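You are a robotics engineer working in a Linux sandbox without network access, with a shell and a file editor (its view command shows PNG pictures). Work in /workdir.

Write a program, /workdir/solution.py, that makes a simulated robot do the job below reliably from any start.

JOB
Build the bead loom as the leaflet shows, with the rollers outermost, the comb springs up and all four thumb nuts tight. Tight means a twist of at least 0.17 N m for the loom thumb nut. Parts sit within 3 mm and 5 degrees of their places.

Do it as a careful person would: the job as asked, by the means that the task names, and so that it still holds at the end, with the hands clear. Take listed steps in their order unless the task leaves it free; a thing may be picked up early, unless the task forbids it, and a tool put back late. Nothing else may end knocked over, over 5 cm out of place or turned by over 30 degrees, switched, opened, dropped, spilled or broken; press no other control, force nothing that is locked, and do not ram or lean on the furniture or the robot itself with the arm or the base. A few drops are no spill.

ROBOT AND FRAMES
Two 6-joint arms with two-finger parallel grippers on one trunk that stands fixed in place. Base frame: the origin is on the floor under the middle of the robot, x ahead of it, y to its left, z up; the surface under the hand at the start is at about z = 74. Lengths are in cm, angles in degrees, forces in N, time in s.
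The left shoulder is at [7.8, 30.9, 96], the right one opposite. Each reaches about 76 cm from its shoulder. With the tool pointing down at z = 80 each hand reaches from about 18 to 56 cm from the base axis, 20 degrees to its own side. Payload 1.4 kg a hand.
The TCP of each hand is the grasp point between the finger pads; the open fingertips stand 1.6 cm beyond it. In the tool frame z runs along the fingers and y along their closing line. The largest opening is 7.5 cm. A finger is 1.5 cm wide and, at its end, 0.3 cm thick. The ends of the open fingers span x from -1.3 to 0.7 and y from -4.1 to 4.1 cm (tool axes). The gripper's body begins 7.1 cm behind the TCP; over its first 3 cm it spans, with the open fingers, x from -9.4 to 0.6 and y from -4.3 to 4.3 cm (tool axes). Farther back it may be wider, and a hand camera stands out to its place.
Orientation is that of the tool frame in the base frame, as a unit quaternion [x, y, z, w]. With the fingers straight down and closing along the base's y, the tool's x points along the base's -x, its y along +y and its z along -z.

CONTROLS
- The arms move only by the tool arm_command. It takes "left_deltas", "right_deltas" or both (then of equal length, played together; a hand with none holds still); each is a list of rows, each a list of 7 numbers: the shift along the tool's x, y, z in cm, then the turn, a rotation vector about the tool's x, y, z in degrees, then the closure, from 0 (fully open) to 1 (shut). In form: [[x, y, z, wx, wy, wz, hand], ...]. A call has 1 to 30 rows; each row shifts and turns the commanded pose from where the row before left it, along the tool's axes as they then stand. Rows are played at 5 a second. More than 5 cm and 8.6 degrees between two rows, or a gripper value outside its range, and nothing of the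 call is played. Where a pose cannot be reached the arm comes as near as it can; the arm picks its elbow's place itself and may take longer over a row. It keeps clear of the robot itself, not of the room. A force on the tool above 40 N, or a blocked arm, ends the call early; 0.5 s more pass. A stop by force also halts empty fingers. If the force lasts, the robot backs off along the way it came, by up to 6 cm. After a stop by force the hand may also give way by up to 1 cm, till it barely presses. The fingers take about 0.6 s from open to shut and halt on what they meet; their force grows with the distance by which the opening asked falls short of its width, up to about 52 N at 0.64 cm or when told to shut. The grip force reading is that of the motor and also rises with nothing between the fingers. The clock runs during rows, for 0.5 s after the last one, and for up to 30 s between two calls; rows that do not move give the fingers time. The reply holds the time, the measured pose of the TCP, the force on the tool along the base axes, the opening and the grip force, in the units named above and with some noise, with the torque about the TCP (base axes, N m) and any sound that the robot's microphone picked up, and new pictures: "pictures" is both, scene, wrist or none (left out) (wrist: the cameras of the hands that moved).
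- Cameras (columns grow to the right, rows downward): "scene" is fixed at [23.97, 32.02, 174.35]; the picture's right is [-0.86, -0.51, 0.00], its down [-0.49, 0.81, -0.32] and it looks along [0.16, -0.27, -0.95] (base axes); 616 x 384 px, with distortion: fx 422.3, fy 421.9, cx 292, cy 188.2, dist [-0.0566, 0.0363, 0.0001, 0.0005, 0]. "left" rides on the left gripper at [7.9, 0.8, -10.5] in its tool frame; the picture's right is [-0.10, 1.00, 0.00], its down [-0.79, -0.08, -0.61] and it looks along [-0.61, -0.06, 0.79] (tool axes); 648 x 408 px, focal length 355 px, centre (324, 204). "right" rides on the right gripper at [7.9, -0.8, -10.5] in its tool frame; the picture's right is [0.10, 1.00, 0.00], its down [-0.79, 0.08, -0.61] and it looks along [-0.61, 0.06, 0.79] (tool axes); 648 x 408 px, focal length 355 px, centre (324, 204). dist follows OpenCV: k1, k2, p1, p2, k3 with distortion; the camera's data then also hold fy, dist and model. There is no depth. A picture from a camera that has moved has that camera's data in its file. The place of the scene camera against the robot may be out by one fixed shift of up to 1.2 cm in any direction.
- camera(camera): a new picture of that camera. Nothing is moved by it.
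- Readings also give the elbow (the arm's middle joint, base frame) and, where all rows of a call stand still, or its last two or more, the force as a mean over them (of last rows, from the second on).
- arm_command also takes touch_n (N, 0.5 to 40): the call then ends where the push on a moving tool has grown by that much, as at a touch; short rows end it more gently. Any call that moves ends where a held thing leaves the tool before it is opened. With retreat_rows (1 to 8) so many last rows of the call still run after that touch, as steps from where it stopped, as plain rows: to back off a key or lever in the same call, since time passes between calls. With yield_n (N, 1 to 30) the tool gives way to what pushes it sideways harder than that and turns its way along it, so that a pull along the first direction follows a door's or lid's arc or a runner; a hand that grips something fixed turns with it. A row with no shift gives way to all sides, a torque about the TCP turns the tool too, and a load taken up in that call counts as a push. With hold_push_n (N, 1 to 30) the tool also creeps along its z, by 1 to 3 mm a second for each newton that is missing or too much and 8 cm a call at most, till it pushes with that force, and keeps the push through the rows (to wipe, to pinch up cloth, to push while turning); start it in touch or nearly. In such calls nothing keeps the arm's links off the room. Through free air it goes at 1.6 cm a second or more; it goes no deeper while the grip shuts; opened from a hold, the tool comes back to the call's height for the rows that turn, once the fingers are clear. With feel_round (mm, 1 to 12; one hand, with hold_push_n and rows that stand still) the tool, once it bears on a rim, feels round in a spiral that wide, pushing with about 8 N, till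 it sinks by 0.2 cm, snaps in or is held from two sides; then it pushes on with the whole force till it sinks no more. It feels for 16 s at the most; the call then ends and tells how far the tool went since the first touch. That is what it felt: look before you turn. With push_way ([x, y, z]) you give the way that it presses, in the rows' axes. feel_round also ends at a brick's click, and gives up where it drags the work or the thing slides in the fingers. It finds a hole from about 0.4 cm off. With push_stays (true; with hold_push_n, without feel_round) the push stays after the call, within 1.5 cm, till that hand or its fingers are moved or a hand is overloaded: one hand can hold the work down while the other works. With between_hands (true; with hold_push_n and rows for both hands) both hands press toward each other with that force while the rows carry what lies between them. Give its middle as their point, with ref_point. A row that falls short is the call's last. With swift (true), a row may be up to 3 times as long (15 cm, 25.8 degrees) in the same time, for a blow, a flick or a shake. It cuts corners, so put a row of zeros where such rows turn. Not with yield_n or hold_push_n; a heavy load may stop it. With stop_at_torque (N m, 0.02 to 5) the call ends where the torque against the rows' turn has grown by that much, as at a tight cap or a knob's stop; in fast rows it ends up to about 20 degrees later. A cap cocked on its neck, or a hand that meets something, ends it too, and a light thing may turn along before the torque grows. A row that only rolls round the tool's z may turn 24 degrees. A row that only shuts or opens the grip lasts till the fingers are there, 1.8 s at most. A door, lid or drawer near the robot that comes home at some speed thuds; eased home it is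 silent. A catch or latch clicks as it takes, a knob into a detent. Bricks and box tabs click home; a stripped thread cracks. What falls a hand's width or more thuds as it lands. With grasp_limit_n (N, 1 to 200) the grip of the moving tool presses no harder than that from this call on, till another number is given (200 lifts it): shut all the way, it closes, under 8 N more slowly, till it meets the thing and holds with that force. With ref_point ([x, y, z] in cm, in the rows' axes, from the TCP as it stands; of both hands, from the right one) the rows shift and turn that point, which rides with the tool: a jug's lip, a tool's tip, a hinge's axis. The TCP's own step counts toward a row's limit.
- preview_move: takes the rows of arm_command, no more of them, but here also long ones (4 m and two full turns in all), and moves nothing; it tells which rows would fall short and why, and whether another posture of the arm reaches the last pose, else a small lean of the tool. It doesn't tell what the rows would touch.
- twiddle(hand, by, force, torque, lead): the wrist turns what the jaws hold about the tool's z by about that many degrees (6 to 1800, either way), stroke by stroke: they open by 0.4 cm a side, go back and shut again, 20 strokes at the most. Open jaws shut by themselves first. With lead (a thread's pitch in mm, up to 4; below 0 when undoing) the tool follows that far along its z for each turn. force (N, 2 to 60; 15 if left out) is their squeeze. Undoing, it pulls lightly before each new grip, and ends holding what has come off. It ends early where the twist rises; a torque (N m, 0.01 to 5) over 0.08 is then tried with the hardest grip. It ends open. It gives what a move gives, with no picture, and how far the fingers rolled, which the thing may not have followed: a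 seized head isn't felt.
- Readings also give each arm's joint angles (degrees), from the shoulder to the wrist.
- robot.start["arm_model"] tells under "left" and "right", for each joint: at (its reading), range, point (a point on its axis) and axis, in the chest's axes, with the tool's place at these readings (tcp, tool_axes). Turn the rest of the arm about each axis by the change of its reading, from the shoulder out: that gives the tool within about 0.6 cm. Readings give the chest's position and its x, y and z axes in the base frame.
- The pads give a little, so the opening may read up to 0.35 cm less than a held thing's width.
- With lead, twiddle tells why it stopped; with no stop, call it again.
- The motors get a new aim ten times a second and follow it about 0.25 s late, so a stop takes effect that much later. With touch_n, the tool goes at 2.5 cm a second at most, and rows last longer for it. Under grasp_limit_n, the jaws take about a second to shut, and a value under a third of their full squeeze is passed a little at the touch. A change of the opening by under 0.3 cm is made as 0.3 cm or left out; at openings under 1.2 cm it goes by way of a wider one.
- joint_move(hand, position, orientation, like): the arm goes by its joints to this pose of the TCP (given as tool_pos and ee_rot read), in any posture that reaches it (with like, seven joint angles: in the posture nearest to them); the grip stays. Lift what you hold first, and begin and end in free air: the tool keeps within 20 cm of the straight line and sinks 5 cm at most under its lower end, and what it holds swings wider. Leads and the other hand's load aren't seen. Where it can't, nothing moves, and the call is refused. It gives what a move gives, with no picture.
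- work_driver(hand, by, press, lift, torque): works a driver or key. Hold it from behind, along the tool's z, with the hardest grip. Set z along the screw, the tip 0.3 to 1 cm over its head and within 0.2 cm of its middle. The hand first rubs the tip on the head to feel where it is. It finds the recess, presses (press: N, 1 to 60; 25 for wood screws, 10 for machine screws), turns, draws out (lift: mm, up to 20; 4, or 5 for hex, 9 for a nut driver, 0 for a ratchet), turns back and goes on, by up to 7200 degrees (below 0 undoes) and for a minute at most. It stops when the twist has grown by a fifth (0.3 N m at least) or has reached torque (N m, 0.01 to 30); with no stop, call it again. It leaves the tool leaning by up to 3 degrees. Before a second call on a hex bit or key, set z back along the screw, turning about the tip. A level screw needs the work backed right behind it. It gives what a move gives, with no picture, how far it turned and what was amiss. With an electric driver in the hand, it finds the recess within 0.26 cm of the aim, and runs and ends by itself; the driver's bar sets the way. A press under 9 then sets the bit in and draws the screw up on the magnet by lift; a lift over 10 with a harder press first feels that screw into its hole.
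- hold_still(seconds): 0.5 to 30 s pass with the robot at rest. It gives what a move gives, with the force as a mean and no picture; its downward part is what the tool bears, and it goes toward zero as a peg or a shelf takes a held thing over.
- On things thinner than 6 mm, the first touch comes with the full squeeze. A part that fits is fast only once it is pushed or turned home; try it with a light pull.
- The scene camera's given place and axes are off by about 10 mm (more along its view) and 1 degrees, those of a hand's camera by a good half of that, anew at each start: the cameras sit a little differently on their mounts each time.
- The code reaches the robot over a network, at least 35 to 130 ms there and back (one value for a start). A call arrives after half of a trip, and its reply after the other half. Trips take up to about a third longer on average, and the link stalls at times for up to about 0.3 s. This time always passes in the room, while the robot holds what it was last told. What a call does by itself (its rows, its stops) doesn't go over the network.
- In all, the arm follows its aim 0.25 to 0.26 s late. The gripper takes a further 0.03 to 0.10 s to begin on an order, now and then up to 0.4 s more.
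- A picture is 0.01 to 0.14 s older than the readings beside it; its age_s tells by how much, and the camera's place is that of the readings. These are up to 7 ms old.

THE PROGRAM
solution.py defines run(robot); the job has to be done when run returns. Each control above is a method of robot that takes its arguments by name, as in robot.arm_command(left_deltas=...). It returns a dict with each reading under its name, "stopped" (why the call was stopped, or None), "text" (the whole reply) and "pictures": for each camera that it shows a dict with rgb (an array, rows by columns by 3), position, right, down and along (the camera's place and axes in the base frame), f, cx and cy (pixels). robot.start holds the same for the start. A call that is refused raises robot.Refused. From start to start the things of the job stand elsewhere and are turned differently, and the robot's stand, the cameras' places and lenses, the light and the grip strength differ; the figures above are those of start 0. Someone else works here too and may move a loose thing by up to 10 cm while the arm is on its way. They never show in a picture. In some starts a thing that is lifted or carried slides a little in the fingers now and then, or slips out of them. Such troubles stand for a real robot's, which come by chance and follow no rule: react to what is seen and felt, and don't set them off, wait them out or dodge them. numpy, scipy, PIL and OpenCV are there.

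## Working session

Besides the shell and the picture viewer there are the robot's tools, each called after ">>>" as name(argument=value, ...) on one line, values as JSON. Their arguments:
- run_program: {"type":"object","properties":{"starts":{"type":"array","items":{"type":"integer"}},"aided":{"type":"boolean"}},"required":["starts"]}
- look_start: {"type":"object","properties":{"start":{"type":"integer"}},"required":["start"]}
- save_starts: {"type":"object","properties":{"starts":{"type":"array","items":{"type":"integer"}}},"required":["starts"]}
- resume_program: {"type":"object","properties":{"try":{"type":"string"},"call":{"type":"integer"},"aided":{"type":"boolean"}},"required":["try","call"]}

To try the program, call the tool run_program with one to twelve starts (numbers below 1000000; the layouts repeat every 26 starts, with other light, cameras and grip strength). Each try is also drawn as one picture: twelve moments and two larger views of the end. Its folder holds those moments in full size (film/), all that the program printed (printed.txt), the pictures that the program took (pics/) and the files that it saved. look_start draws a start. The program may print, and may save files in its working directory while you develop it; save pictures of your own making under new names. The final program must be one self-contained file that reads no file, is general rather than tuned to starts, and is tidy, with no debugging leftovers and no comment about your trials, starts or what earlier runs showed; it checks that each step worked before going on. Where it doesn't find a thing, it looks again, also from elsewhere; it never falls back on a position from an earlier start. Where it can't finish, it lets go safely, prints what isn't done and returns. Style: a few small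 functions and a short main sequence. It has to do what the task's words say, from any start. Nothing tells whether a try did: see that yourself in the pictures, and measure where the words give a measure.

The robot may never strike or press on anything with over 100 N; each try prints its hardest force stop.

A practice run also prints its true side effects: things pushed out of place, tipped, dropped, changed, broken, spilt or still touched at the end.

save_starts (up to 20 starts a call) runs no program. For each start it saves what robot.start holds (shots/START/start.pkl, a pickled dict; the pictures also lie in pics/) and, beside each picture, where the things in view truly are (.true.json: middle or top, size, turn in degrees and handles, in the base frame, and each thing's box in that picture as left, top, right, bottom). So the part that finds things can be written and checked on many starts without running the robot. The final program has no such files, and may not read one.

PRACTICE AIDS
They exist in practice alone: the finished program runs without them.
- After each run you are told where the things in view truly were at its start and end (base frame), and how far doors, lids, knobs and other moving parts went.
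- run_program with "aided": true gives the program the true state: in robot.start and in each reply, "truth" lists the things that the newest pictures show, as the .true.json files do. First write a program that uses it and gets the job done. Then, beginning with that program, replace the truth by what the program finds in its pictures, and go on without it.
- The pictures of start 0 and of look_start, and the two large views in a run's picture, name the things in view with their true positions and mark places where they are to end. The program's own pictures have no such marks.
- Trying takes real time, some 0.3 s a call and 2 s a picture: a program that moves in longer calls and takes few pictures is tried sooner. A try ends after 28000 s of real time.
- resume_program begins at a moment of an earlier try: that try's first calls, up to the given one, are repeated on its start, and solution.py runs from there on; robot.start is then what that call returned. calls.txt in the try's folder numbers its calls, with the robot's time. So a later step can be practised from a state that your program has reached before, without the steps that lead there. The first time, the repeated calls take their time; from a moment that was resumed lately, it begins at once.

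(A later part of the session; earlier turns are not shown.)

```bash
cd /workdir; wc -l src/*.py dev/*.py | tail -60; cat src/a_geometry.py src/b_parts.py
```

```text
   165 src/a_geometry.py
   117 src/b_parts.py
   242 src/c_vision.py
    84 src/d_hand.py
   313 src/e_arm.py
   206 src/f_plan.py
   292 src/g_bench.py
   254 src/h_skills.py
    38 dev/arm1.py
    17 dev/build.py
    21 dev/bund.py
    24 dev/bund2.py
    46 dev/cal1.py
    10 dev/cal2.py
    11 dev/cal3.py
    31 dev/cal4.py
    49 dev/cal5.py
    10 dev/cmp1.py
    39 dev/dims.py
    50 dev/dry.py
    15 dev/fing1.py
    30 dev/fing2.py
    25 dev/geo1.py
    16 dev/geo2.py
    15 dev/grid.py
   105 dev/hooks.py
    27 dev/inhand.py
    26 dev/kin.py
    17 dev/lagplot.py
    19 dev/lay.py
    29 dev/lib.py
    30 dev/lib0.py
    19 dev/low.py
     7 dev/m1.py
    34 dev/m2.py
    16 dev/m3.py
    15 dev/m4.py
    21 dev/m5.py
    10 dev/m6.py
    23 dev/m7.py
    22 dev/map.py
    22 dev/mock.py
     9 dev/mont.py
     7 dev/pl.py
    18 dev/plot.py
    38 dev/replay.py
    16 dev/simset.py
    12 dev/stiff.py
     8 dev/sub.py
    20 dev/surv.py
     4 dev/sv.py
    13 dev/tab.py
    21 dev/tau.py
    39 dev/vis0.py
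  2767 total
"""Builds the bead loom with two arms, guided by the cameras on the hands.

Lengths are in cm and angles in degrees. A pose is a 4 x 4 matrix, and most
functions also take stacks of poses.
"""
import contextlib
import functools
import itertools
from dataclasses import dataclass

import cv2
import numpy as np
from numpy.linalg import inv, norm
from scipy.optimize import least_squares
from scipy.spatial import ConvexHull
from scipy.spatial.transform import Rotation

# ---------------------------------------------------------------- poses

X, Y, Z = 0, 1, 2
RANDOM = np.random.default_rng(0)


def twist(step):
    """The pose for a shift and a rotation vector, six numbers in all."""
    step = np.asarray(step, float)
    pose = np.zeros(step.shape[:-1] + (4, 4))
    turns = Rotation.from_rotvec(step[..., 3:].reshape(-1, 3), degrees=True)
    pose[..., :3, :3] = turns.as_matrix().reshape(step.shape[:-1] + (3, 3))
    pose[..., :3, 3] = step[..., :3]
    pose[..., 3, 3] = 1
    return pose


def untwist(pose):
    turns = Rotation.from_matrix(pose[..., :3, :3].reshape(-1, 3, 3)).as_rotvec(degrees=True)
    return np.concatenate([pose[..., :3, 3], turns.reshape(pose.shape[:-2] + (3,))], -1)


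def shift(x=0.0, y=0.0, z=0.0):
    x, y, z = np.broadcast_arrays(x, y, z)
    pose = np.tile(np.eye(4), x.shape + (1, 1))
    pose[..., :3, 3] = np.stack([x, y, z], -1)
    return pose


def turn(axis, degrees):
    angle = np.radians(degrees)
    pose = np.tile(np.eye(4), np.shape(angle) + (1, 1))
    i, j = (axis + 1) % 3, (axis + 2) % 3
    pose[..., i, i] = pose[..., j, j] = np.cos(angle)
    pose[..., j, i], pose[..., i, j] = np.sin(angle), -np.sin(angle)
    return pose


def rotate(pose, vectors):
    return vectors @ np.swapaxes(pose[..., :3, :3], -1, -2)


def carry(pose, points):
    return rotate(pose, points) + pose[..., None, :3, 3]


def spot(pose):
    return pose[..., :3, 3]


def about(frame, motion):
    """A motion given in the axes of a frame, as a motion of the world."""
    return frame @ motion @ inv(frame)


def level(pose, height):
    """The pose set flat at that height."""
    return shift(pose[X, 3], pose[Y, 3], height) @ turn(Z, np.degrees(np.arctan2(pose[Y, X], pose[X, X])))


def angle_between(a, b):
    return np.degrees(np.arccos(np.clip((a * b).sum(-1), -1, 1)))


def unit(vectors):
    return vectors / (norm(vectors, axis=-1, keepdims=True) + 1e-12)


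# ---------------------------------------------------------------- shapes

def box(x, y, z):
    """Corners of a box; each extent is a pair of limits or a half width."""
    return np.array(list(itertools.product(*[e if np.ndim(e) else (-e, e) for e in (x, y, z)])), float)


def circle(radius, z, count=32):
    angle = np.arange(count) * 2 * np.pi / count
    return np.c_[radius * np.cos(angle), radius * np.sin(angle), np.full(count, z)]


def rod(radius, low, high, count=32):
    return np.vstack([circle(radius, low, count), circle(radius, high, count)])


def slab(outline, half):
    """An outline in x and z, drawn out to both sides along y."""
    return np.array([(x, y, z) for x, z in outline for y in (-half, half)], float)


def edge_samples(start, end, normal_a, normal_b, step):
    """Rows of point, direction and the normals of the two faces along an edge."""
    count = max(1, round(norm(end - start) / step))
    points = start + (np.arange(count)[:, None] + 0.5) / count * (end - start)
    return np.c_[points, np.tile(np.r_[unit(end - start), normal_a, normal_b], (count, 1))]


class Shape:
    """A rigid body of convex pieces. Trim has another colour; rims are outlines on faces that look up."""

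    def __init__(self, pieces, trim=(), rims=(), step=0.25, bevel=0.0):
        self.pieces, self.rims, self.bevel = [*pieces, *trim], rims, bevel
        self.trim = [Shape([piece], step=5) for piece in trim]
        hulls = [ConvexHull(piece) for piece in self.pieces]
        planes = [np.unique(hull.equations.round(5) + 0.0, axis=0) for hull in hulls]
        self.planes = np.vstack(planes)
        self.firsts = np.cumsum([0] + [len(p) for p in planes[:-1]])
        self.corners = np.vstack(self.pieces)
        self.centre = (self.corners.min(0) + self.corners.max(0)) / 2
        self.radius = norm(self.corners - self.centre, axis=1).max()
        edges = [self._open_edges(i, hull, step) for i, hull in enumerate(hulls)]
        self.coloured = np.repeat(np.arange(len(edges)) < len(pieces), [len(e) for e in edges])
        for rows in edges[:len(pieces)]:
            rows[:, :3] -= bevel * unit(rows[:, 6:9] + rows[:, 9:])
        up = np.array([0.0, 0.0, 1.0])
        edges += [edge_samples(a, b, up, up, step) for rim in rims for a, b in zip(rim, np.roll(rim, -1, 0))]
        self.edges = np.vstack(edges)
        self.on_rim = np.arange(len(self.edges)) >= len(self.coloured)
        self.coloured = np.r_[self.coloured, np.zeros(self.on_rim.sum(), bool)]
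        low, high = np.vstack(pieces).min(0), np.vstack(pieces).max(0)
        cloud = RANDOM.uniform(low, high, (600, 3))
        self.core = cloud[self.distances(cloud)[:, :len(pieces)].min(1) < -0.05][:120]

    def _open_edges(self, index, hull, step):
        rows = []
        for a, neighbours in enumerate(hull.neighbors):
            for b in neighbours[neighbours > a]:
                if hull.equations[a, :3] @ hull.equations[b, :3] < 0.9999:
                    ends = hull.points[np.intersect1d(hull.simplices[a], hull.simplices[b])]
                    if len(rows) < 4 or RANDOM.uniform() < 1.5 * norm(ends[1] - ends[0]) / step:
                        rows.append(edge_samples(*ends, hull.equations[a, :3], hull.equations[b, :3], step))
        rows = np.vstack(rows)
        others = np.delete(self.distances(rows[:, :3]), index, 1)
        return rows[(others > 0.005).all(1)]

    def distances(self, points):
        """Signed distance, never overstated, from each point to each piece."""
        return np.maximum.reduceat(points @ self.planes[:, :3].T + self.planes[:, 3], self.firsts, -1)

    def hides(self, points, eye, margin):
        """Which points lie behind the body, grown by the margin, as seen from the eye."""
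        here = points @ self.planes[:, :3].T + self.planes[:, 3] - margin
        slope = self.planes[:, :3] @ eye + self.planes[:, 3] - margin - here
        cross = -here / np.where(abs(slope) < 1e-9, 1e-9, slope)
        enters = np.maximum.reduceat(np.where(slope <= -1e-9, cross, 0), self.firsts, 1)
        leaves = np.minimum.reduceat(np.where(slope > -1e-9, cross, 1), self.firsts, 1)
        return (np.maximum(enters, 0) < np.minimum(leaves, 1)).any(1)


# ---------------------------------------------------------------- the kit

TABLE = 74.0
BASE_TOP = 2.2
CHEEK_TOP = 4.95
MORTISES = [(x, y) for x in (4.5, -4.5) for y in (-12.5, 12.5)]

BASE = Shape([box(6.4, 17, (0.28, BASE_TOP))], step=0.5, rims=[
    np.array([(x + a * 0.705, y + b * 2.01, BASE_TOP) for a, b in ((1, 1), (-1, 1), (-1, -1), (1, -1))])
    for x, y in MORTISES])
CHEEK = Shape([
    box(2.0, 0.7, (-1.45, 0)), box(3.4, 0.7, (0, 2.35)), box((-3.4, 1.35), 0.7, (2.35, 3.95)),
    slab([(-3.4, 3.95), (-2.65, 3.95), (-2.65, 4.8), (-2.8, CHEEK_TOP), (-3.4, CHEEK_TOP)], 0.7),
    slab([(-1.35, 3.95), (1.35, 3.95), (1.35, 4.8), (1.2, CHEEK_TOP), (-1.2, CHEEK_TOP), (-1.35, 4.8)], 0.7),
    slab([(3.4, 2.35), (2.65, 2.35), (2.65, 4.8), (2.8, CHEEK_TOP), (3.4, CHEEK_TOP)], 0.7),
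], trim=[np.vstack([rod(0.3, CHEEK_TOP, 6.33, 16), circle(0.2, 6.47, 16)])], rims=[circle(0.32, CHEEK_TOP, 10)], bevel=0.025)
ROLLER = Shape([rod(1.2, -3.65, 3.65), rod(0.6, -5.3, 5.3)])
COMB = Shape([box(5.2, 0.6, (0, 1.0)), box(3.65, 0.6, (-0.6, 0))],
             trim=[carry(shift(z=1.3) @ turn(Y, 90), rod(0.4, -3, 3, 16))], bevel=0.02)
CAP = Shape([box(3.4, 1.15, (0, 0.8)), box(1.1, (0.8, 1.15), (-0.6, 0)), box(1.1, (-1.15, -0.8), (-0.6, 0))],
            rims=[circle(0.36, 0.8, 12)], bevel=0.02)
NUT = Shape([rod(1.2, -0.7, 0.7)], rims=[circle(0.32, 0.7, 12)], bevel=0.03)
RACK = Shape([box(4.2, 11.0, (0, 1.85))], step=0.5)
TRAY = Shape([box(5.2, 10.3, (0, 0.4)), box((3.8, 5.2), 10.3, (0.4, 1.9)), box((-5.2, -3.8), 10.3, (0.4, 1.9))], step=0.5)
RACK_SLOTS = shift(0, np.array([-8.25, -2.75, 2.75, 8.25]), 2.0)
FULL_RACK = Shape(RACK.pieces + [carry(slot, box(3.4, 0.7, (-0.15, CHEEK_TOP - 1))) for slot in RACK_SLOTS], step=0.5)
ROOM = Shape([slab([(21.3, 0), (40, 0), (40, 28), (30, 28)], 21.5)] + [
    carry(turn(Z, side * 45), box((43.6, 60), 60, (0, 80))) for side in (-1, 1)], step=20)


@dataclass
class Grip:
    """Where the pads take a part (y of the frame is their closing line), and how far the tips may reach past."""
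    frame: np.ndarray
    width: float
    reaches: tuple
    cost: float = 0.0


@dataclass(eq=False)
class Kind:
    """A sort of part. `alike` are the turns that leave it as it is, `rests` the ways it lies on a top."""
    name: str
    shape: Shape
    colour: str
    alike: np.ndarray
    rests: list
    grips: list
    seats: list
    entries: tuple          # the heights above its seat at which it has to find its way into the loom,
    drop: float             # the height from which it may be let go,
    within: float = 0.06    # how well it has to be aimed,
    push: float = 8.0       # the force that brings it home,
    proud: float = 0.25     # and how far above its seat it may then stand

    def __post_init__(self):
        self.rests = [shift(z=-carry(rest, self.shape.corners)[:, Z].min()) @ rest for rest in self.rests]
        options = [(grip.frame @ turn(Y, angle) @ shift(z=reach - 1.6), grip.width, grip.cost + 0.25 * rank)
                   for grip in self.grips for rank, reach in enumerate(grip.reaches) for angle in np.arange(0, 360, 7.5)]
        self.holds, self.widths, self.costs = map(np.array, zip(*options))

    def nearest_alike(self, pose, wanted):
        """Of all the poses that leave a part as it lies, the one most like the pose wanted."""
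        steps = untwist(inv(pose @ self.alike) @ wanted)
        best = norm(steps[:, 3:], axis=1).argmin()
        return pose @ self.alike[best] @ turn(Z, steps[best, 5] * (self.alike is ALL_ROUND))


def on_cheek(x, y):
    """The pose on the base of the cheek in that mortise, its deep slot outermost."""
    return shift(x, y, BASE_TOP) @ turn(Z, np.sign(y) * 90)


LEVEL, HALF_TURN, ACROSS = np.eye(4), turn(Z, [0, 180]), turn(Z, 90)
ON_SIDE, ON_BACK = turn(X, 90), turn(X, 180)
ALL_ROUND = np.concatenate([turn(Z, np.arange(0, 360, 10)) @ flip for flip in (LEVEL, ON_BACK)])
CHEEKS = Kind("cheek", CHEEK, "wood", LEVEL[None], [LEVEL, ON_SIDE, turn(X, -90)],
              [Grip(shift(z=3.6) @ way, 1.4, (1.2,)) for way in HALF_TURN]
              + [Grip(shift(z=3.4) @ ACROSS @ way, 6.8, (0.9, 0.4), 0.5) for way in HALF_TURN],
              [on_cheek(x, y) for x, y in MORTISES], (1.45,), 0.3, 0.045, 20.0)
ROLLERS = Kind("roller", ROLLER, "blue", ALL_ROUND, [turn(Y, 90)],
               [Grip(LEVEL, 2.4, (0.7, 0.45)), Grip(shift(z=2.3), 2.4, (0.55,), 0.8)],
               [shift(0, y, BASE_TOP + 2.95) @ turn(Y, 90) for y in (-14.5, 14.5)], (2.95,), 0.5)
COMBS = Kind("comb bar", COMB, "red", HALF_TURN, [LEVEL, ON_SIDE],
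             [Grip(shift(z=0.4), 1.2, (0.55, 0.3))] + [Grip(shift(x, 0, 0.4), 1.2, (0.4,), 0.3 * abs(x)) for x in (-4.2, -1.8, 1.8, 4.2)],
             [shift(0, y, BASE_TOP + 3.95) for y in (-10.5, 10.5)], (1.6, 0.6), 0.33)
CAPS = Kind("cap", CAP, "black", HALF_TURN, [LEVEL, ON_BACK, ON_SIDE],
            [Grip(shift(z=0.3), 2.3, (0.55, 0.3)), Grip(shift(z=0.45) @ ACROSS, 6.8, (0.3, 0.0, -0.2), 1.5)],
            [on_cheek(x, y) @ shift(z=CHEEK_TOP) for x, y in MORTISES], (1.55,), 0.45)
NUTS = Kind("thumb nut", NUT, "yellow", ALL_ROUND, [LEVEL, ON_SIDE], [Grip(LEVEL, 2.4, (0.4, 0.2, 0.0))],
            [shift(x, y, BASE_TOP + CHEEK_TOP + 1.5) for x, y in MORTISES], (0.75,), 0.55, proud=0.6)
KINDS = [CHEEKS, ROLLERS, COMBS, CAPS, NUTS]


@functools.cache
def loom_shape(seats):
    """The base with cheeks in those seats, as one body."""
    cheeks = [[carry(CHEEKS.seats[seat], piece) for piece in CHEEK.pieces] for seat in seats]
    return Shape(BASE.pieces + [piece for cheek in cheeks for piece in cheek[:-1]], [cheek[-1] for cheek in cheeks],
                 [carry(CHEEKS.seats[seat], CHEEK.rims[0]) if seat in seats else rim for seat, rim in enumerate(BASE.rims)], 0.35)


@dataclass(eq=False)
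class Part:
    kind: Kind
    pose: np.ndarray
    seat: int = None
    held: np.ndarray = None     # its pose in the tool's frame while a hand has it,
    width: float = None         # and the gap of the fingers on it
    proof: float = 0.0          # of a cheek, how clearly the pictures show which end is which
    tight: bool = False

    @property
    def body(self):
        return self.kind.shape, self.pose
```

```bash
cd /workdir; cat src/c_vision.py src/d_hand.py
```

```text
# ---------------------------------------------------------------- vision

def colour_masks(rgb, mat):
    """Where each colour shows, judged against the colour of the green mat, and that colour."""
    light = np.log(cv2.GaussianBlur(rgb, (0, 0), 0.9) + 4)
    red, blue = light[..., 0] - light[..., 1], light[..., 2] - light[..., 1]
    green = (red < -0.07) & (blue < -0.08) & (rgb[..., 1] > 40)
    if green.mean() > 0.02:
        mat = np.median(light[green], 0)
    red, blue = red - mat[0] + mat[1], blue - mat[2] + mat[1]
    bright = (light - mat).max(2)
    warmth = blue + 1.35 * red
    return mat, {
        "blue": blue - red > 0.55,
        "red": red + 0.5 * blue > 0.75,
        "yellow": blue < -0.56,
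        "wood": (red > 0.44) & (warmth < 0.55) & (blue > -0.56),
        "brown": (red > 0.37) & (red < 0.75) & (warmth > 0.55) & (bright < 0.3),
        "grey": (abs(red - 0.19) < 0.11) & (abs(blue - 0.2) < 0.13) & (bright < 0.4),
        "black": (abs(red - 0.19) < 0.11) & (abs(blue - 0.2) < 0.13) & (bright < -0.2),
    }


def sample(image, pixels):
    flat = pixels.reshape(len(pixels), -1, 2).astype(np.float32)
    values = cv2.remap(image, flat[..., 0], flat[..., 1], cv2.INTER_LINEAR, borderMode=cv2.BORDER_REPLICATE)
    return values.reshape(pixels.shape[:-1] + image.shape[2:])


@dataclass
class Match:
    """A body fitted to a picture: how much of it shows, and how well its edges and colour agree."""
    pose: np.ndarray
    seen: int = 0
    edges: float = 0.0
    colour: float = 0.0
    closeness: float = 0.0
    step: np.ndarray = None
    information: np.ndarray = None

    @property
    def score(self):
        return self.closeness * self.colour * self.seen / (self.seen + 8)

    @property
    def good(self):
        return self.seen >= 12 and self.edges > 0.55 and self.colour > 0.6


class View:
    """A picture from a hand's camera, whose pose is `eye`; `hand` lists the bodies of that hand."""

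    def __init__(self, picture, eye, hand, mat):
        rgb = picture["rgb"].astype(np.float32)
        self.eye, self.hand = eye, hand
        self.focal, self.middle = picture["f"], np.array([picture["cx"], picture["cy"]]) - 0.5
        self.size = np.array(rgb.shape[1::-1])
        self.image = np.sqrt(cv2.GaussianBlur(rgb, (0, 0), 0.7) + 4) * 20
        self.mat, self.masks = colour_masks(rgb, mat)
        self.masks["black"] &= ~self.cover(hand, 3)
        self.masks["any wood"] = self.masks["wood"] | self.masks["brown"]
        self._blurred = {}

    def project(self, points):
        local = (points - spot(self.eye)) @ self.eye[:3, :3]
        return local[..., :2] / np.maximum(local[..., 2:], 0.3) * self.focal + self.middle

    def on_plane(self, pixels, height):
        rays = rotate(self.eye, np.c_[(pixels - self.middle) / self.focal, np.ones(len(pixels))])
        return spot(self.eye) + rays * (height - self.eye[Z, 3]) / np.minimum(rays[:, 2:], -1e-3)

    def cover(self, bodies, margin=0):
        """The pixels that the bodies take up."""
        mask = np.zeros(self.size[::-1], np.uint8)
        for shape, pose in bodies:
            for piece in shape.pieces:
                outline = cv2.convexHull((self.project(carry(pose, piece)) * 8).astype(np.int32))
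                cv2.fillConvexPoly(mask, outline, 1, shift=3)
        return cv2.dilate(mask, np.ones((2 * margin + 1,) * 2)) > 0

    def shows(self, points, bodies):
        """Which points lie in the picture and behind none of the bodies."""
        pixels = self.project(points)
        shown = ((pixels > 3) & (pixels < self.size - 4)).all(1) & ((points - spot(self.eye)) @ self.eye[:3, Z] > 3)
        for shape, pose in [*self.hand, *bodies]:
            back = inv(pose)
            shown[shown] = ~shape.hides(carry(back, points[shown]), spot(back @ self.eye), 0.12)
        return shown

    def visible_edges(self, shape, pose, bodies):
        """Indices of the edge samples that show, and which of them lie on the outline."""
        eye = spot(inv(pose) @ self.eye)
        points, normals = shape.edges[:, :3], shape.edges[:, 6:].reshape(-1, 2, 3)
        facing = (normals * unit(eye - points)[:, None]).sum(2)
        outline = facing[:, 0] * facing[:, 1] < 0
        crease = ((normals[:, 0] * normals[:, 1]).sum(1) < 0.75) | shape.on_rim
        index = np.flatnonzero(outline | (crease & (facing.min(1) > 0.12)))
        index = index[~shape.hides(points[index], eye, -0.02 - shape.bevel)]
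        index = index[self.shows(carry(pose, points[index]), bodies)]
        return index, outline[index]

    def edge_pixels(self, edges, pose):
        """Pixels of edge samples and the normals there, pointing out of the body."""
        pixels = self.project(carry(pose, edges[:, :3]))
        along = unit(self.project(carry(pose, edges[:, :3] + 0.01 * edges[:, 3:6])) - pixels)
        outward = self.project(carry(pose, edges[:, :3] + 0.01 * (edges[:, 6:9] + edges[:, 9:]))) - pixels
        normals = along[:, ::-1] * [1, -1]
        return pixels, normals * np.where((normals * outward).sum(1, keepdims=True) < 0, -1, 1)

    def contrasts(self, pixels, normals, reach):
        """Offsets along the normals, the picture's contrast at each, and where that has its peaks."""
        offsets = np.arange(-reach - 1, reach + 1.1, 0.5)
        line = pixels[:, None] + offsets[:, None] * normals[:, None]
        profile = sum(sample(self.image, line + k * normals[:, None, ::-1] * [1, -1]) for k in (-1.2, 0, 1.2)) / 3
        slope = norm(profile[:, 2:] - profile[:, :-2], axis=2)
        peaks = np.where((slope[:, 1:-1] >= slope[:, :-2]) & (slope[:, 1:-1] > slope[:, 2:]), slope[:, 1:-1], 0)
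        return offsets[1:-1], slope, np.pad(peaks, ((0, 0), (1, 1)))

    def nearest_edges(self, pixels, normals, reach):
        """Offset along each normal to the most marked edge near by, and its contrast."""
        offsets, slope, peaks = self.contrasts(pixels, normals, reach)
        best = np.maximum((peaks ** 0.5 * np.exp(-0.5 * (offsets / reach) ** 2)).argmax(1), 1)
        before, peak, after = (slope[np.arange(len(best)), best + k] for k in (-1, 0, 1))
        fine = np.clip(0.25 * (before - after) / np.minimum(before - 2 * peak + after, -1e-6), -0.5, 0.5)
        return offsets[best] + fine, np.where(peaks.max(1) > 0, peak, 0)

    def blurred(self, colour, blur):
        if (colour, blur) not in self._blurred:
            self._blurred[colour, blur] = cv2.GaussianBlur(self.masks[colour].astype(np.float32), (0, 0), blur)
        return self._blurred[colour, blur]

    def colour_share(self, shape, colour, pose, bodies):
        points = carry(pose, shape.core)
        points = points[self.shows(points, [*bodies, *((trim, pose) for trim in shape.trim)])]
        return sample(self.blurred(colour, 0.5), self.project(points)).mean() if len(points) else 0.0

    def locate(self, shape, colour, guess, spread, bodies=(), axes=None):
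        """Finds a body near a guess. The spread is the doubt in shift and turn, along the axes of a pose or the world's."""
        frame = np.eye(4) if axes is None else axes.copy()
        frame[:3, 3] = carry(guess, shape.centre)[0]
        bodies = [(other, pose) for other, pose in bodies if self.may_hide(other, pose, frame, shape.radius)]
        fit = Fit(self, shape, colour, guess, frame, np.array(spread, float), bodies)
        best = fit.refine(np.zeros(6))
        for _ in range(3):
            if best.edges < 0.9 or best.colour < 0.8:
                best = max(best, fit.refine(fit.by_colour()), key=lambda match: match.score)
        for _ in range(3):
            if best.seen >= 12 and best.colour > 0.5 and best.closeness < 0.85:
                best = max(best, fit.refine(fit.by_edges(best.step), (2, 2, 2)), key=lambda match: match.score)
        return best

    def locate_within(self, shape, colour, guess, spreads, bodies=(), axes=None):
        """Tries ever wider spreads; a wider one has to give a clearly better match."""
        best = Match(guess)
        for spread in spreads:
            if not (best.good and best.edges > 0.85):
                match = self.locate(shape, colour, guess, spread, bodies, axes)
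                best = match if match.score > best.score + 0.06 else best
        return best

    def may_hide(self, shape, pose, target, radius):
        ray, away = spot(target) - spot(self.eye), carry(pose, shape.centre)[0] - spot(self.eye)
        return norm(away - ray * np.clip(away @ ray / (ray @ ray), 0, 1)) < shape.radius + radius + 2


@dataclass
class Fit:
    """The search for a body in a view. Its poses are steps from the guess, along the axes of the frame."""
    view: View
    shape: Shape
    colour: str
    guess: np.ndarray
    frame: np.ndarray
    spread: np.ndarray
    bodies: list

    def pose(self, steps):
        return about(self.frame, twist(steps)) @ self.guess

    def edges(self, step):
        """For the edge samples that show: pixels, normals, shift along these for each step, and which are sure to stand out."""
        index, outline = self.view.visible_edges(self.shape, self.pose(step), self.bodies)
        pixels, normals = self.view.edge_pixels(self.shape.edges[index], self.pose(step))
        moved = self.view.project(carry(self.pose(step + np.eye(6) * 1e-3), self.shape.edges[index, :3]))
        return pixels, normals, ((moved - pixels) * normals).sum(2).T / 1e-3, outline | self.shape.on_rim[index]

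    def by_colour(self):
        """The step that lays the outline best on the coloured patch."""
        view, shape, step, width = self.view, self.shape, np.zeros(6), self.spread
        scale = view.focal / norm(spot(self.guess) - spot(view.eye))
        for count in (2500, 800, 400):
            index, outline = view.visible_edges(shape, self.pose(step), self.bodies)
            edges = shape.edges[index[outline & shape.coloured[index]]]
            if len(edges) < 8:
                break
            edges = edges[::1 + len(edges) // 120]
            normals = view.edge_pixels(edges, self.pose(step))[1]
            blur = np.clip(np.round(0.3 * scale * max(width[:3].max(), 0.01 * shape.radius * width[3:].max())), 1, 12)
            steps = step + RANDOM.normal(size=(count, 6)) * width
            pixels = view.project(carry(self.pose(steps), edges[:, :3]))
            mask = view.blurred(self.colour, blur)
            score = (sample(mask, pixels - blur * normals) - sample(mask, pixels + blur * normals)).mean(1)
            step, width = steps[(score - 0.004 * ((steps / self.spread) ** 2).sum(1)).argmax()], width * 0.35
        return step

    def by_edges(self, start, reach=12):
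        """The step near by that lays most edges on edges of the picture, looking farthest where the fit is held least."""
        pixels, normals, slopes, _ = self.edges(start)
        offsets, _, peaks = self.view.contrasts(pixels, normals, reach)
        near = np.exp(-(offsets[:, None] - offsets) ** 2 / 1.2)
        votes = np.pad((np.clip((peaks - 3) / 6, 0, 1)[..., None] * near).max(1), ((0, 0), (1, 1)))
        scatter = np.linalg.cholesky(inv(slopes.T @ slopes / (0.5 * len(slopes)) + np.diag(self.spread ** -2.0))).T
        steps = np.zeros((1, 6))
        for width in (2.5, 0.8, 0.3):
            steps = np.vstack([steps, steps[RANDOM.integers(len(steps), size=1500)] + RANDOM.normal(size=(1500, 6)) @ scatter * width])
            columns = np.clip(np.rint((steps @ slopes.T - offsets[0]) * 2).astype(int) + 1, 0, len(offsets) + 1)
            score = votes[np.arange(len(slopes)), columns].sum(1) - 0.2 * (((start + steps) / self.spread) ** 2).sum(1)
            steps = steps[np.argsort(-score)[:12]]
        return start + steps[0]

    def refine(self, step, reaches=(4, 3, 2, 2)):
        """Draws the body's edges to the nearest ones in the picture."""
        prior = np.diag(6 / self.spread ** 2)
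        for reach in reaches:
            pixels, normals, slopes, sure = self.edges(step)
            if sure.sum() < 8:
                return Match(self.guess)
            offsets, contrast = self.view.nearest_edges(pixels, normals, reach)
            trust = np.clip((contrast - 4) / 12, 0, 1) * np.where(sure, 1, 0.5)
            change = np.zeros(6)
            for _ in range(6):
                misses = offsets - slopes @ change
                weights = trust / (1 + (misses / (reach / 4)) ** 2)
                information = slopes.T @ (weights[:, None] * slopes)
                change = np.linalg.solve(information + prior, slopes.T @ (weights * offsets) - prior @ step)
            step = step + change
        agree = ((abs(misses) < 1) & (contrast > 6))[sure].mean()
        closeness = (np.exp(-(misses / 0.9) ** 2) * np.clip((contrast - 3) / 4, 0, 1)).mean() - 0.04 * step @ prior @ step / len(sure)
        share = self.view.colour_share(self.shape, self.colour, self.pose(step), self.bodies)
        return Match(self.pose(step), sure.sum(), agree, share, closeness, step, information)


# ---------------------------------------------------------------- the hand

OPEN = 7.5
FINGERTIPS = (0, 0, 1.6)


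def finger(side):
    """A finger whose pad lies at y = 0 and whose back is towards that side."""
    tip = [(0.65, 0, 1.6), (0.65, 0.3, 1.6), (-0.81, 0, 1.6), (-0.81, 0.3, 1.6)]
    knee = [(0.62, 0.05, -1.0), (0.62, 0.72, -1.0), (-2.93, 0.1, -1.0), (-2.93, 0.6, -1.0)]
    root = [(0.6, 0.15, -4.6), (0.6, 2.21, -4.6), (-5.87, 0.23, -4.6), (-5.87, 2.0, -4.6)]
    pieces = [np.array(tip + knee), np.array(knee + root), box((-9, 0.7), (0.1, 2.45), (-7.1, -4.6))]
    return Shape([piece * [1, side, 1] for piece in pieces], step=0.45)


FINGERS = {side: finger(side) for side in (-1, 1)}
PALM = Shape([box((-9.4, 0.8), 4.8, (-10.1, -6.4))], step=1.5)
WRIST_POINTS = np.vstack([box((6.6, 10.2), 2.4, (-13, -9)), box(8.4, 0.1, (-11, -10))[4:],
                          rod(4.5, -26, -11, 8) - [4.4, 0, 0]])


def hand_bodies(tool, gap):
    return [(PALM, tool)] + [(shape, tool @ shift(y=side * gap / 2)) for side, shape in FINGERS.items()]


def hand_points(gap):
    """Points all over the hand and its camera, in the tool's frame."""
    clouds = [carry(pose, np.vstack([shape.corners, shape.edges[shape.edges[:, Z] > -1.5, :3], shape.edges[::4, :3]]))
              for shape, pose in hand_bodies(np.eye(4), gap)]
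    return np.vstack(clouds + [WRIST_POINTS])


def finger_outline(gap, camera_y):
    """The fingers' edges that stand out against the table in the hand's own camera."""
    lines = []
    for side in (-1, 1):
        edges = [((0.63, 0.31, 1.45), (0.63, 0.72, -0.85)), ((0.63, 0.72, -1.0), (0.64, 2.21, -4.6)),
                 ((0.63, 0.05, 1.6), (0.63, 0.26, 1.6))]
        if gap / 2 - side * camera_y > 0.6:
            edges += [((-0.83, 0.01, 1.59), (-5.67, 0.23, -4.46)), ((0.63, 0.01, 1.6), (-0.83, 0.01, 1.59))]
        for ends in edges:
            start, end = (np.array(ends) + [0, gap / 2, 0]) * [1, side, 1]
            lines.append(edge_samples(start, end, np.zeros(3), np.zeros(3), 0.25))
    return np.vstack(lines)


def fit_camera_mount(views, gaps, mount):
    """The camera's pose in the tool's frame, from pictures of the fingers at several gaps."""
    outlines = [finger_outline(gap, mount[Y, 3]) for gap in gaps]

    def pixels(steps, view, outline):
        return view.project(carry(view.eye @ inv(twist(steps) @ mount), outline[:, :3]))

    def nearness(view):
        contrast = norm(np.dstack(np.gradient(cv2.GaussianBlur(view.image, (0, 0), 1), axis=(0, 1))), axis=2)
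        grey = cv2.dilate(view.masks["grey"].astype(np.uint8), np.ones((7, 7)))
        return cv2.distanceTransform(((contrast < 4) | (grey == 0)).astype(np.uint8), cv2.DIST_L2, 3)

    spread = np.array([0.6, 0.6, 0.6, 0.7, 0.7, 0.7])
    maps, best = [nearness(view) for view in views], None
    for _ in range(4):
        step = np.zeros(6)
        for width, limit in ((1, 20), (0.4, 8), (0.15, 4)):
            steps = step + RANDOM.normal(size=(2500, 6)) * spread * width
            cost = sum(np.minimum(sample(near, pixels(steps, view, outline)), limit).mean(1)
                       for near, view, outline in zip(maps, views, outlines))
            step = steps[cost.argmin()]
        for reach in (6, 4, 3, 2, 2):
            found = []
            for view, outline in zip(views, outlines):
                places, normals = view.edge_pixels(outline, view.eye @ inv(twist(step) @ mount))
                offsets, contrast = view.nearest_edges(places, normals, reach)
                found.append((view, outline[contrast > 8], (places + offsets[:, None] * normals)[contrast > 8], normals[contrast > 8]))
            fit = least_squares(lambda s: np.concatenate([((pixels(s, v, o) - p) * n).sum(1) for v, o, p, n in found] + [0.2 * s / spread]),
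                                step, loss="cauchy", f_scale=reach / 5)
            step = fit.x
        share = (abs(fit.fun[:-6]) < 0.7).sum() / sum(map(len, outlines))
        if best is None or share > best[0]:
            best = share, twist(step) @ mount
        if share > 0.8:
            break
    return best
```

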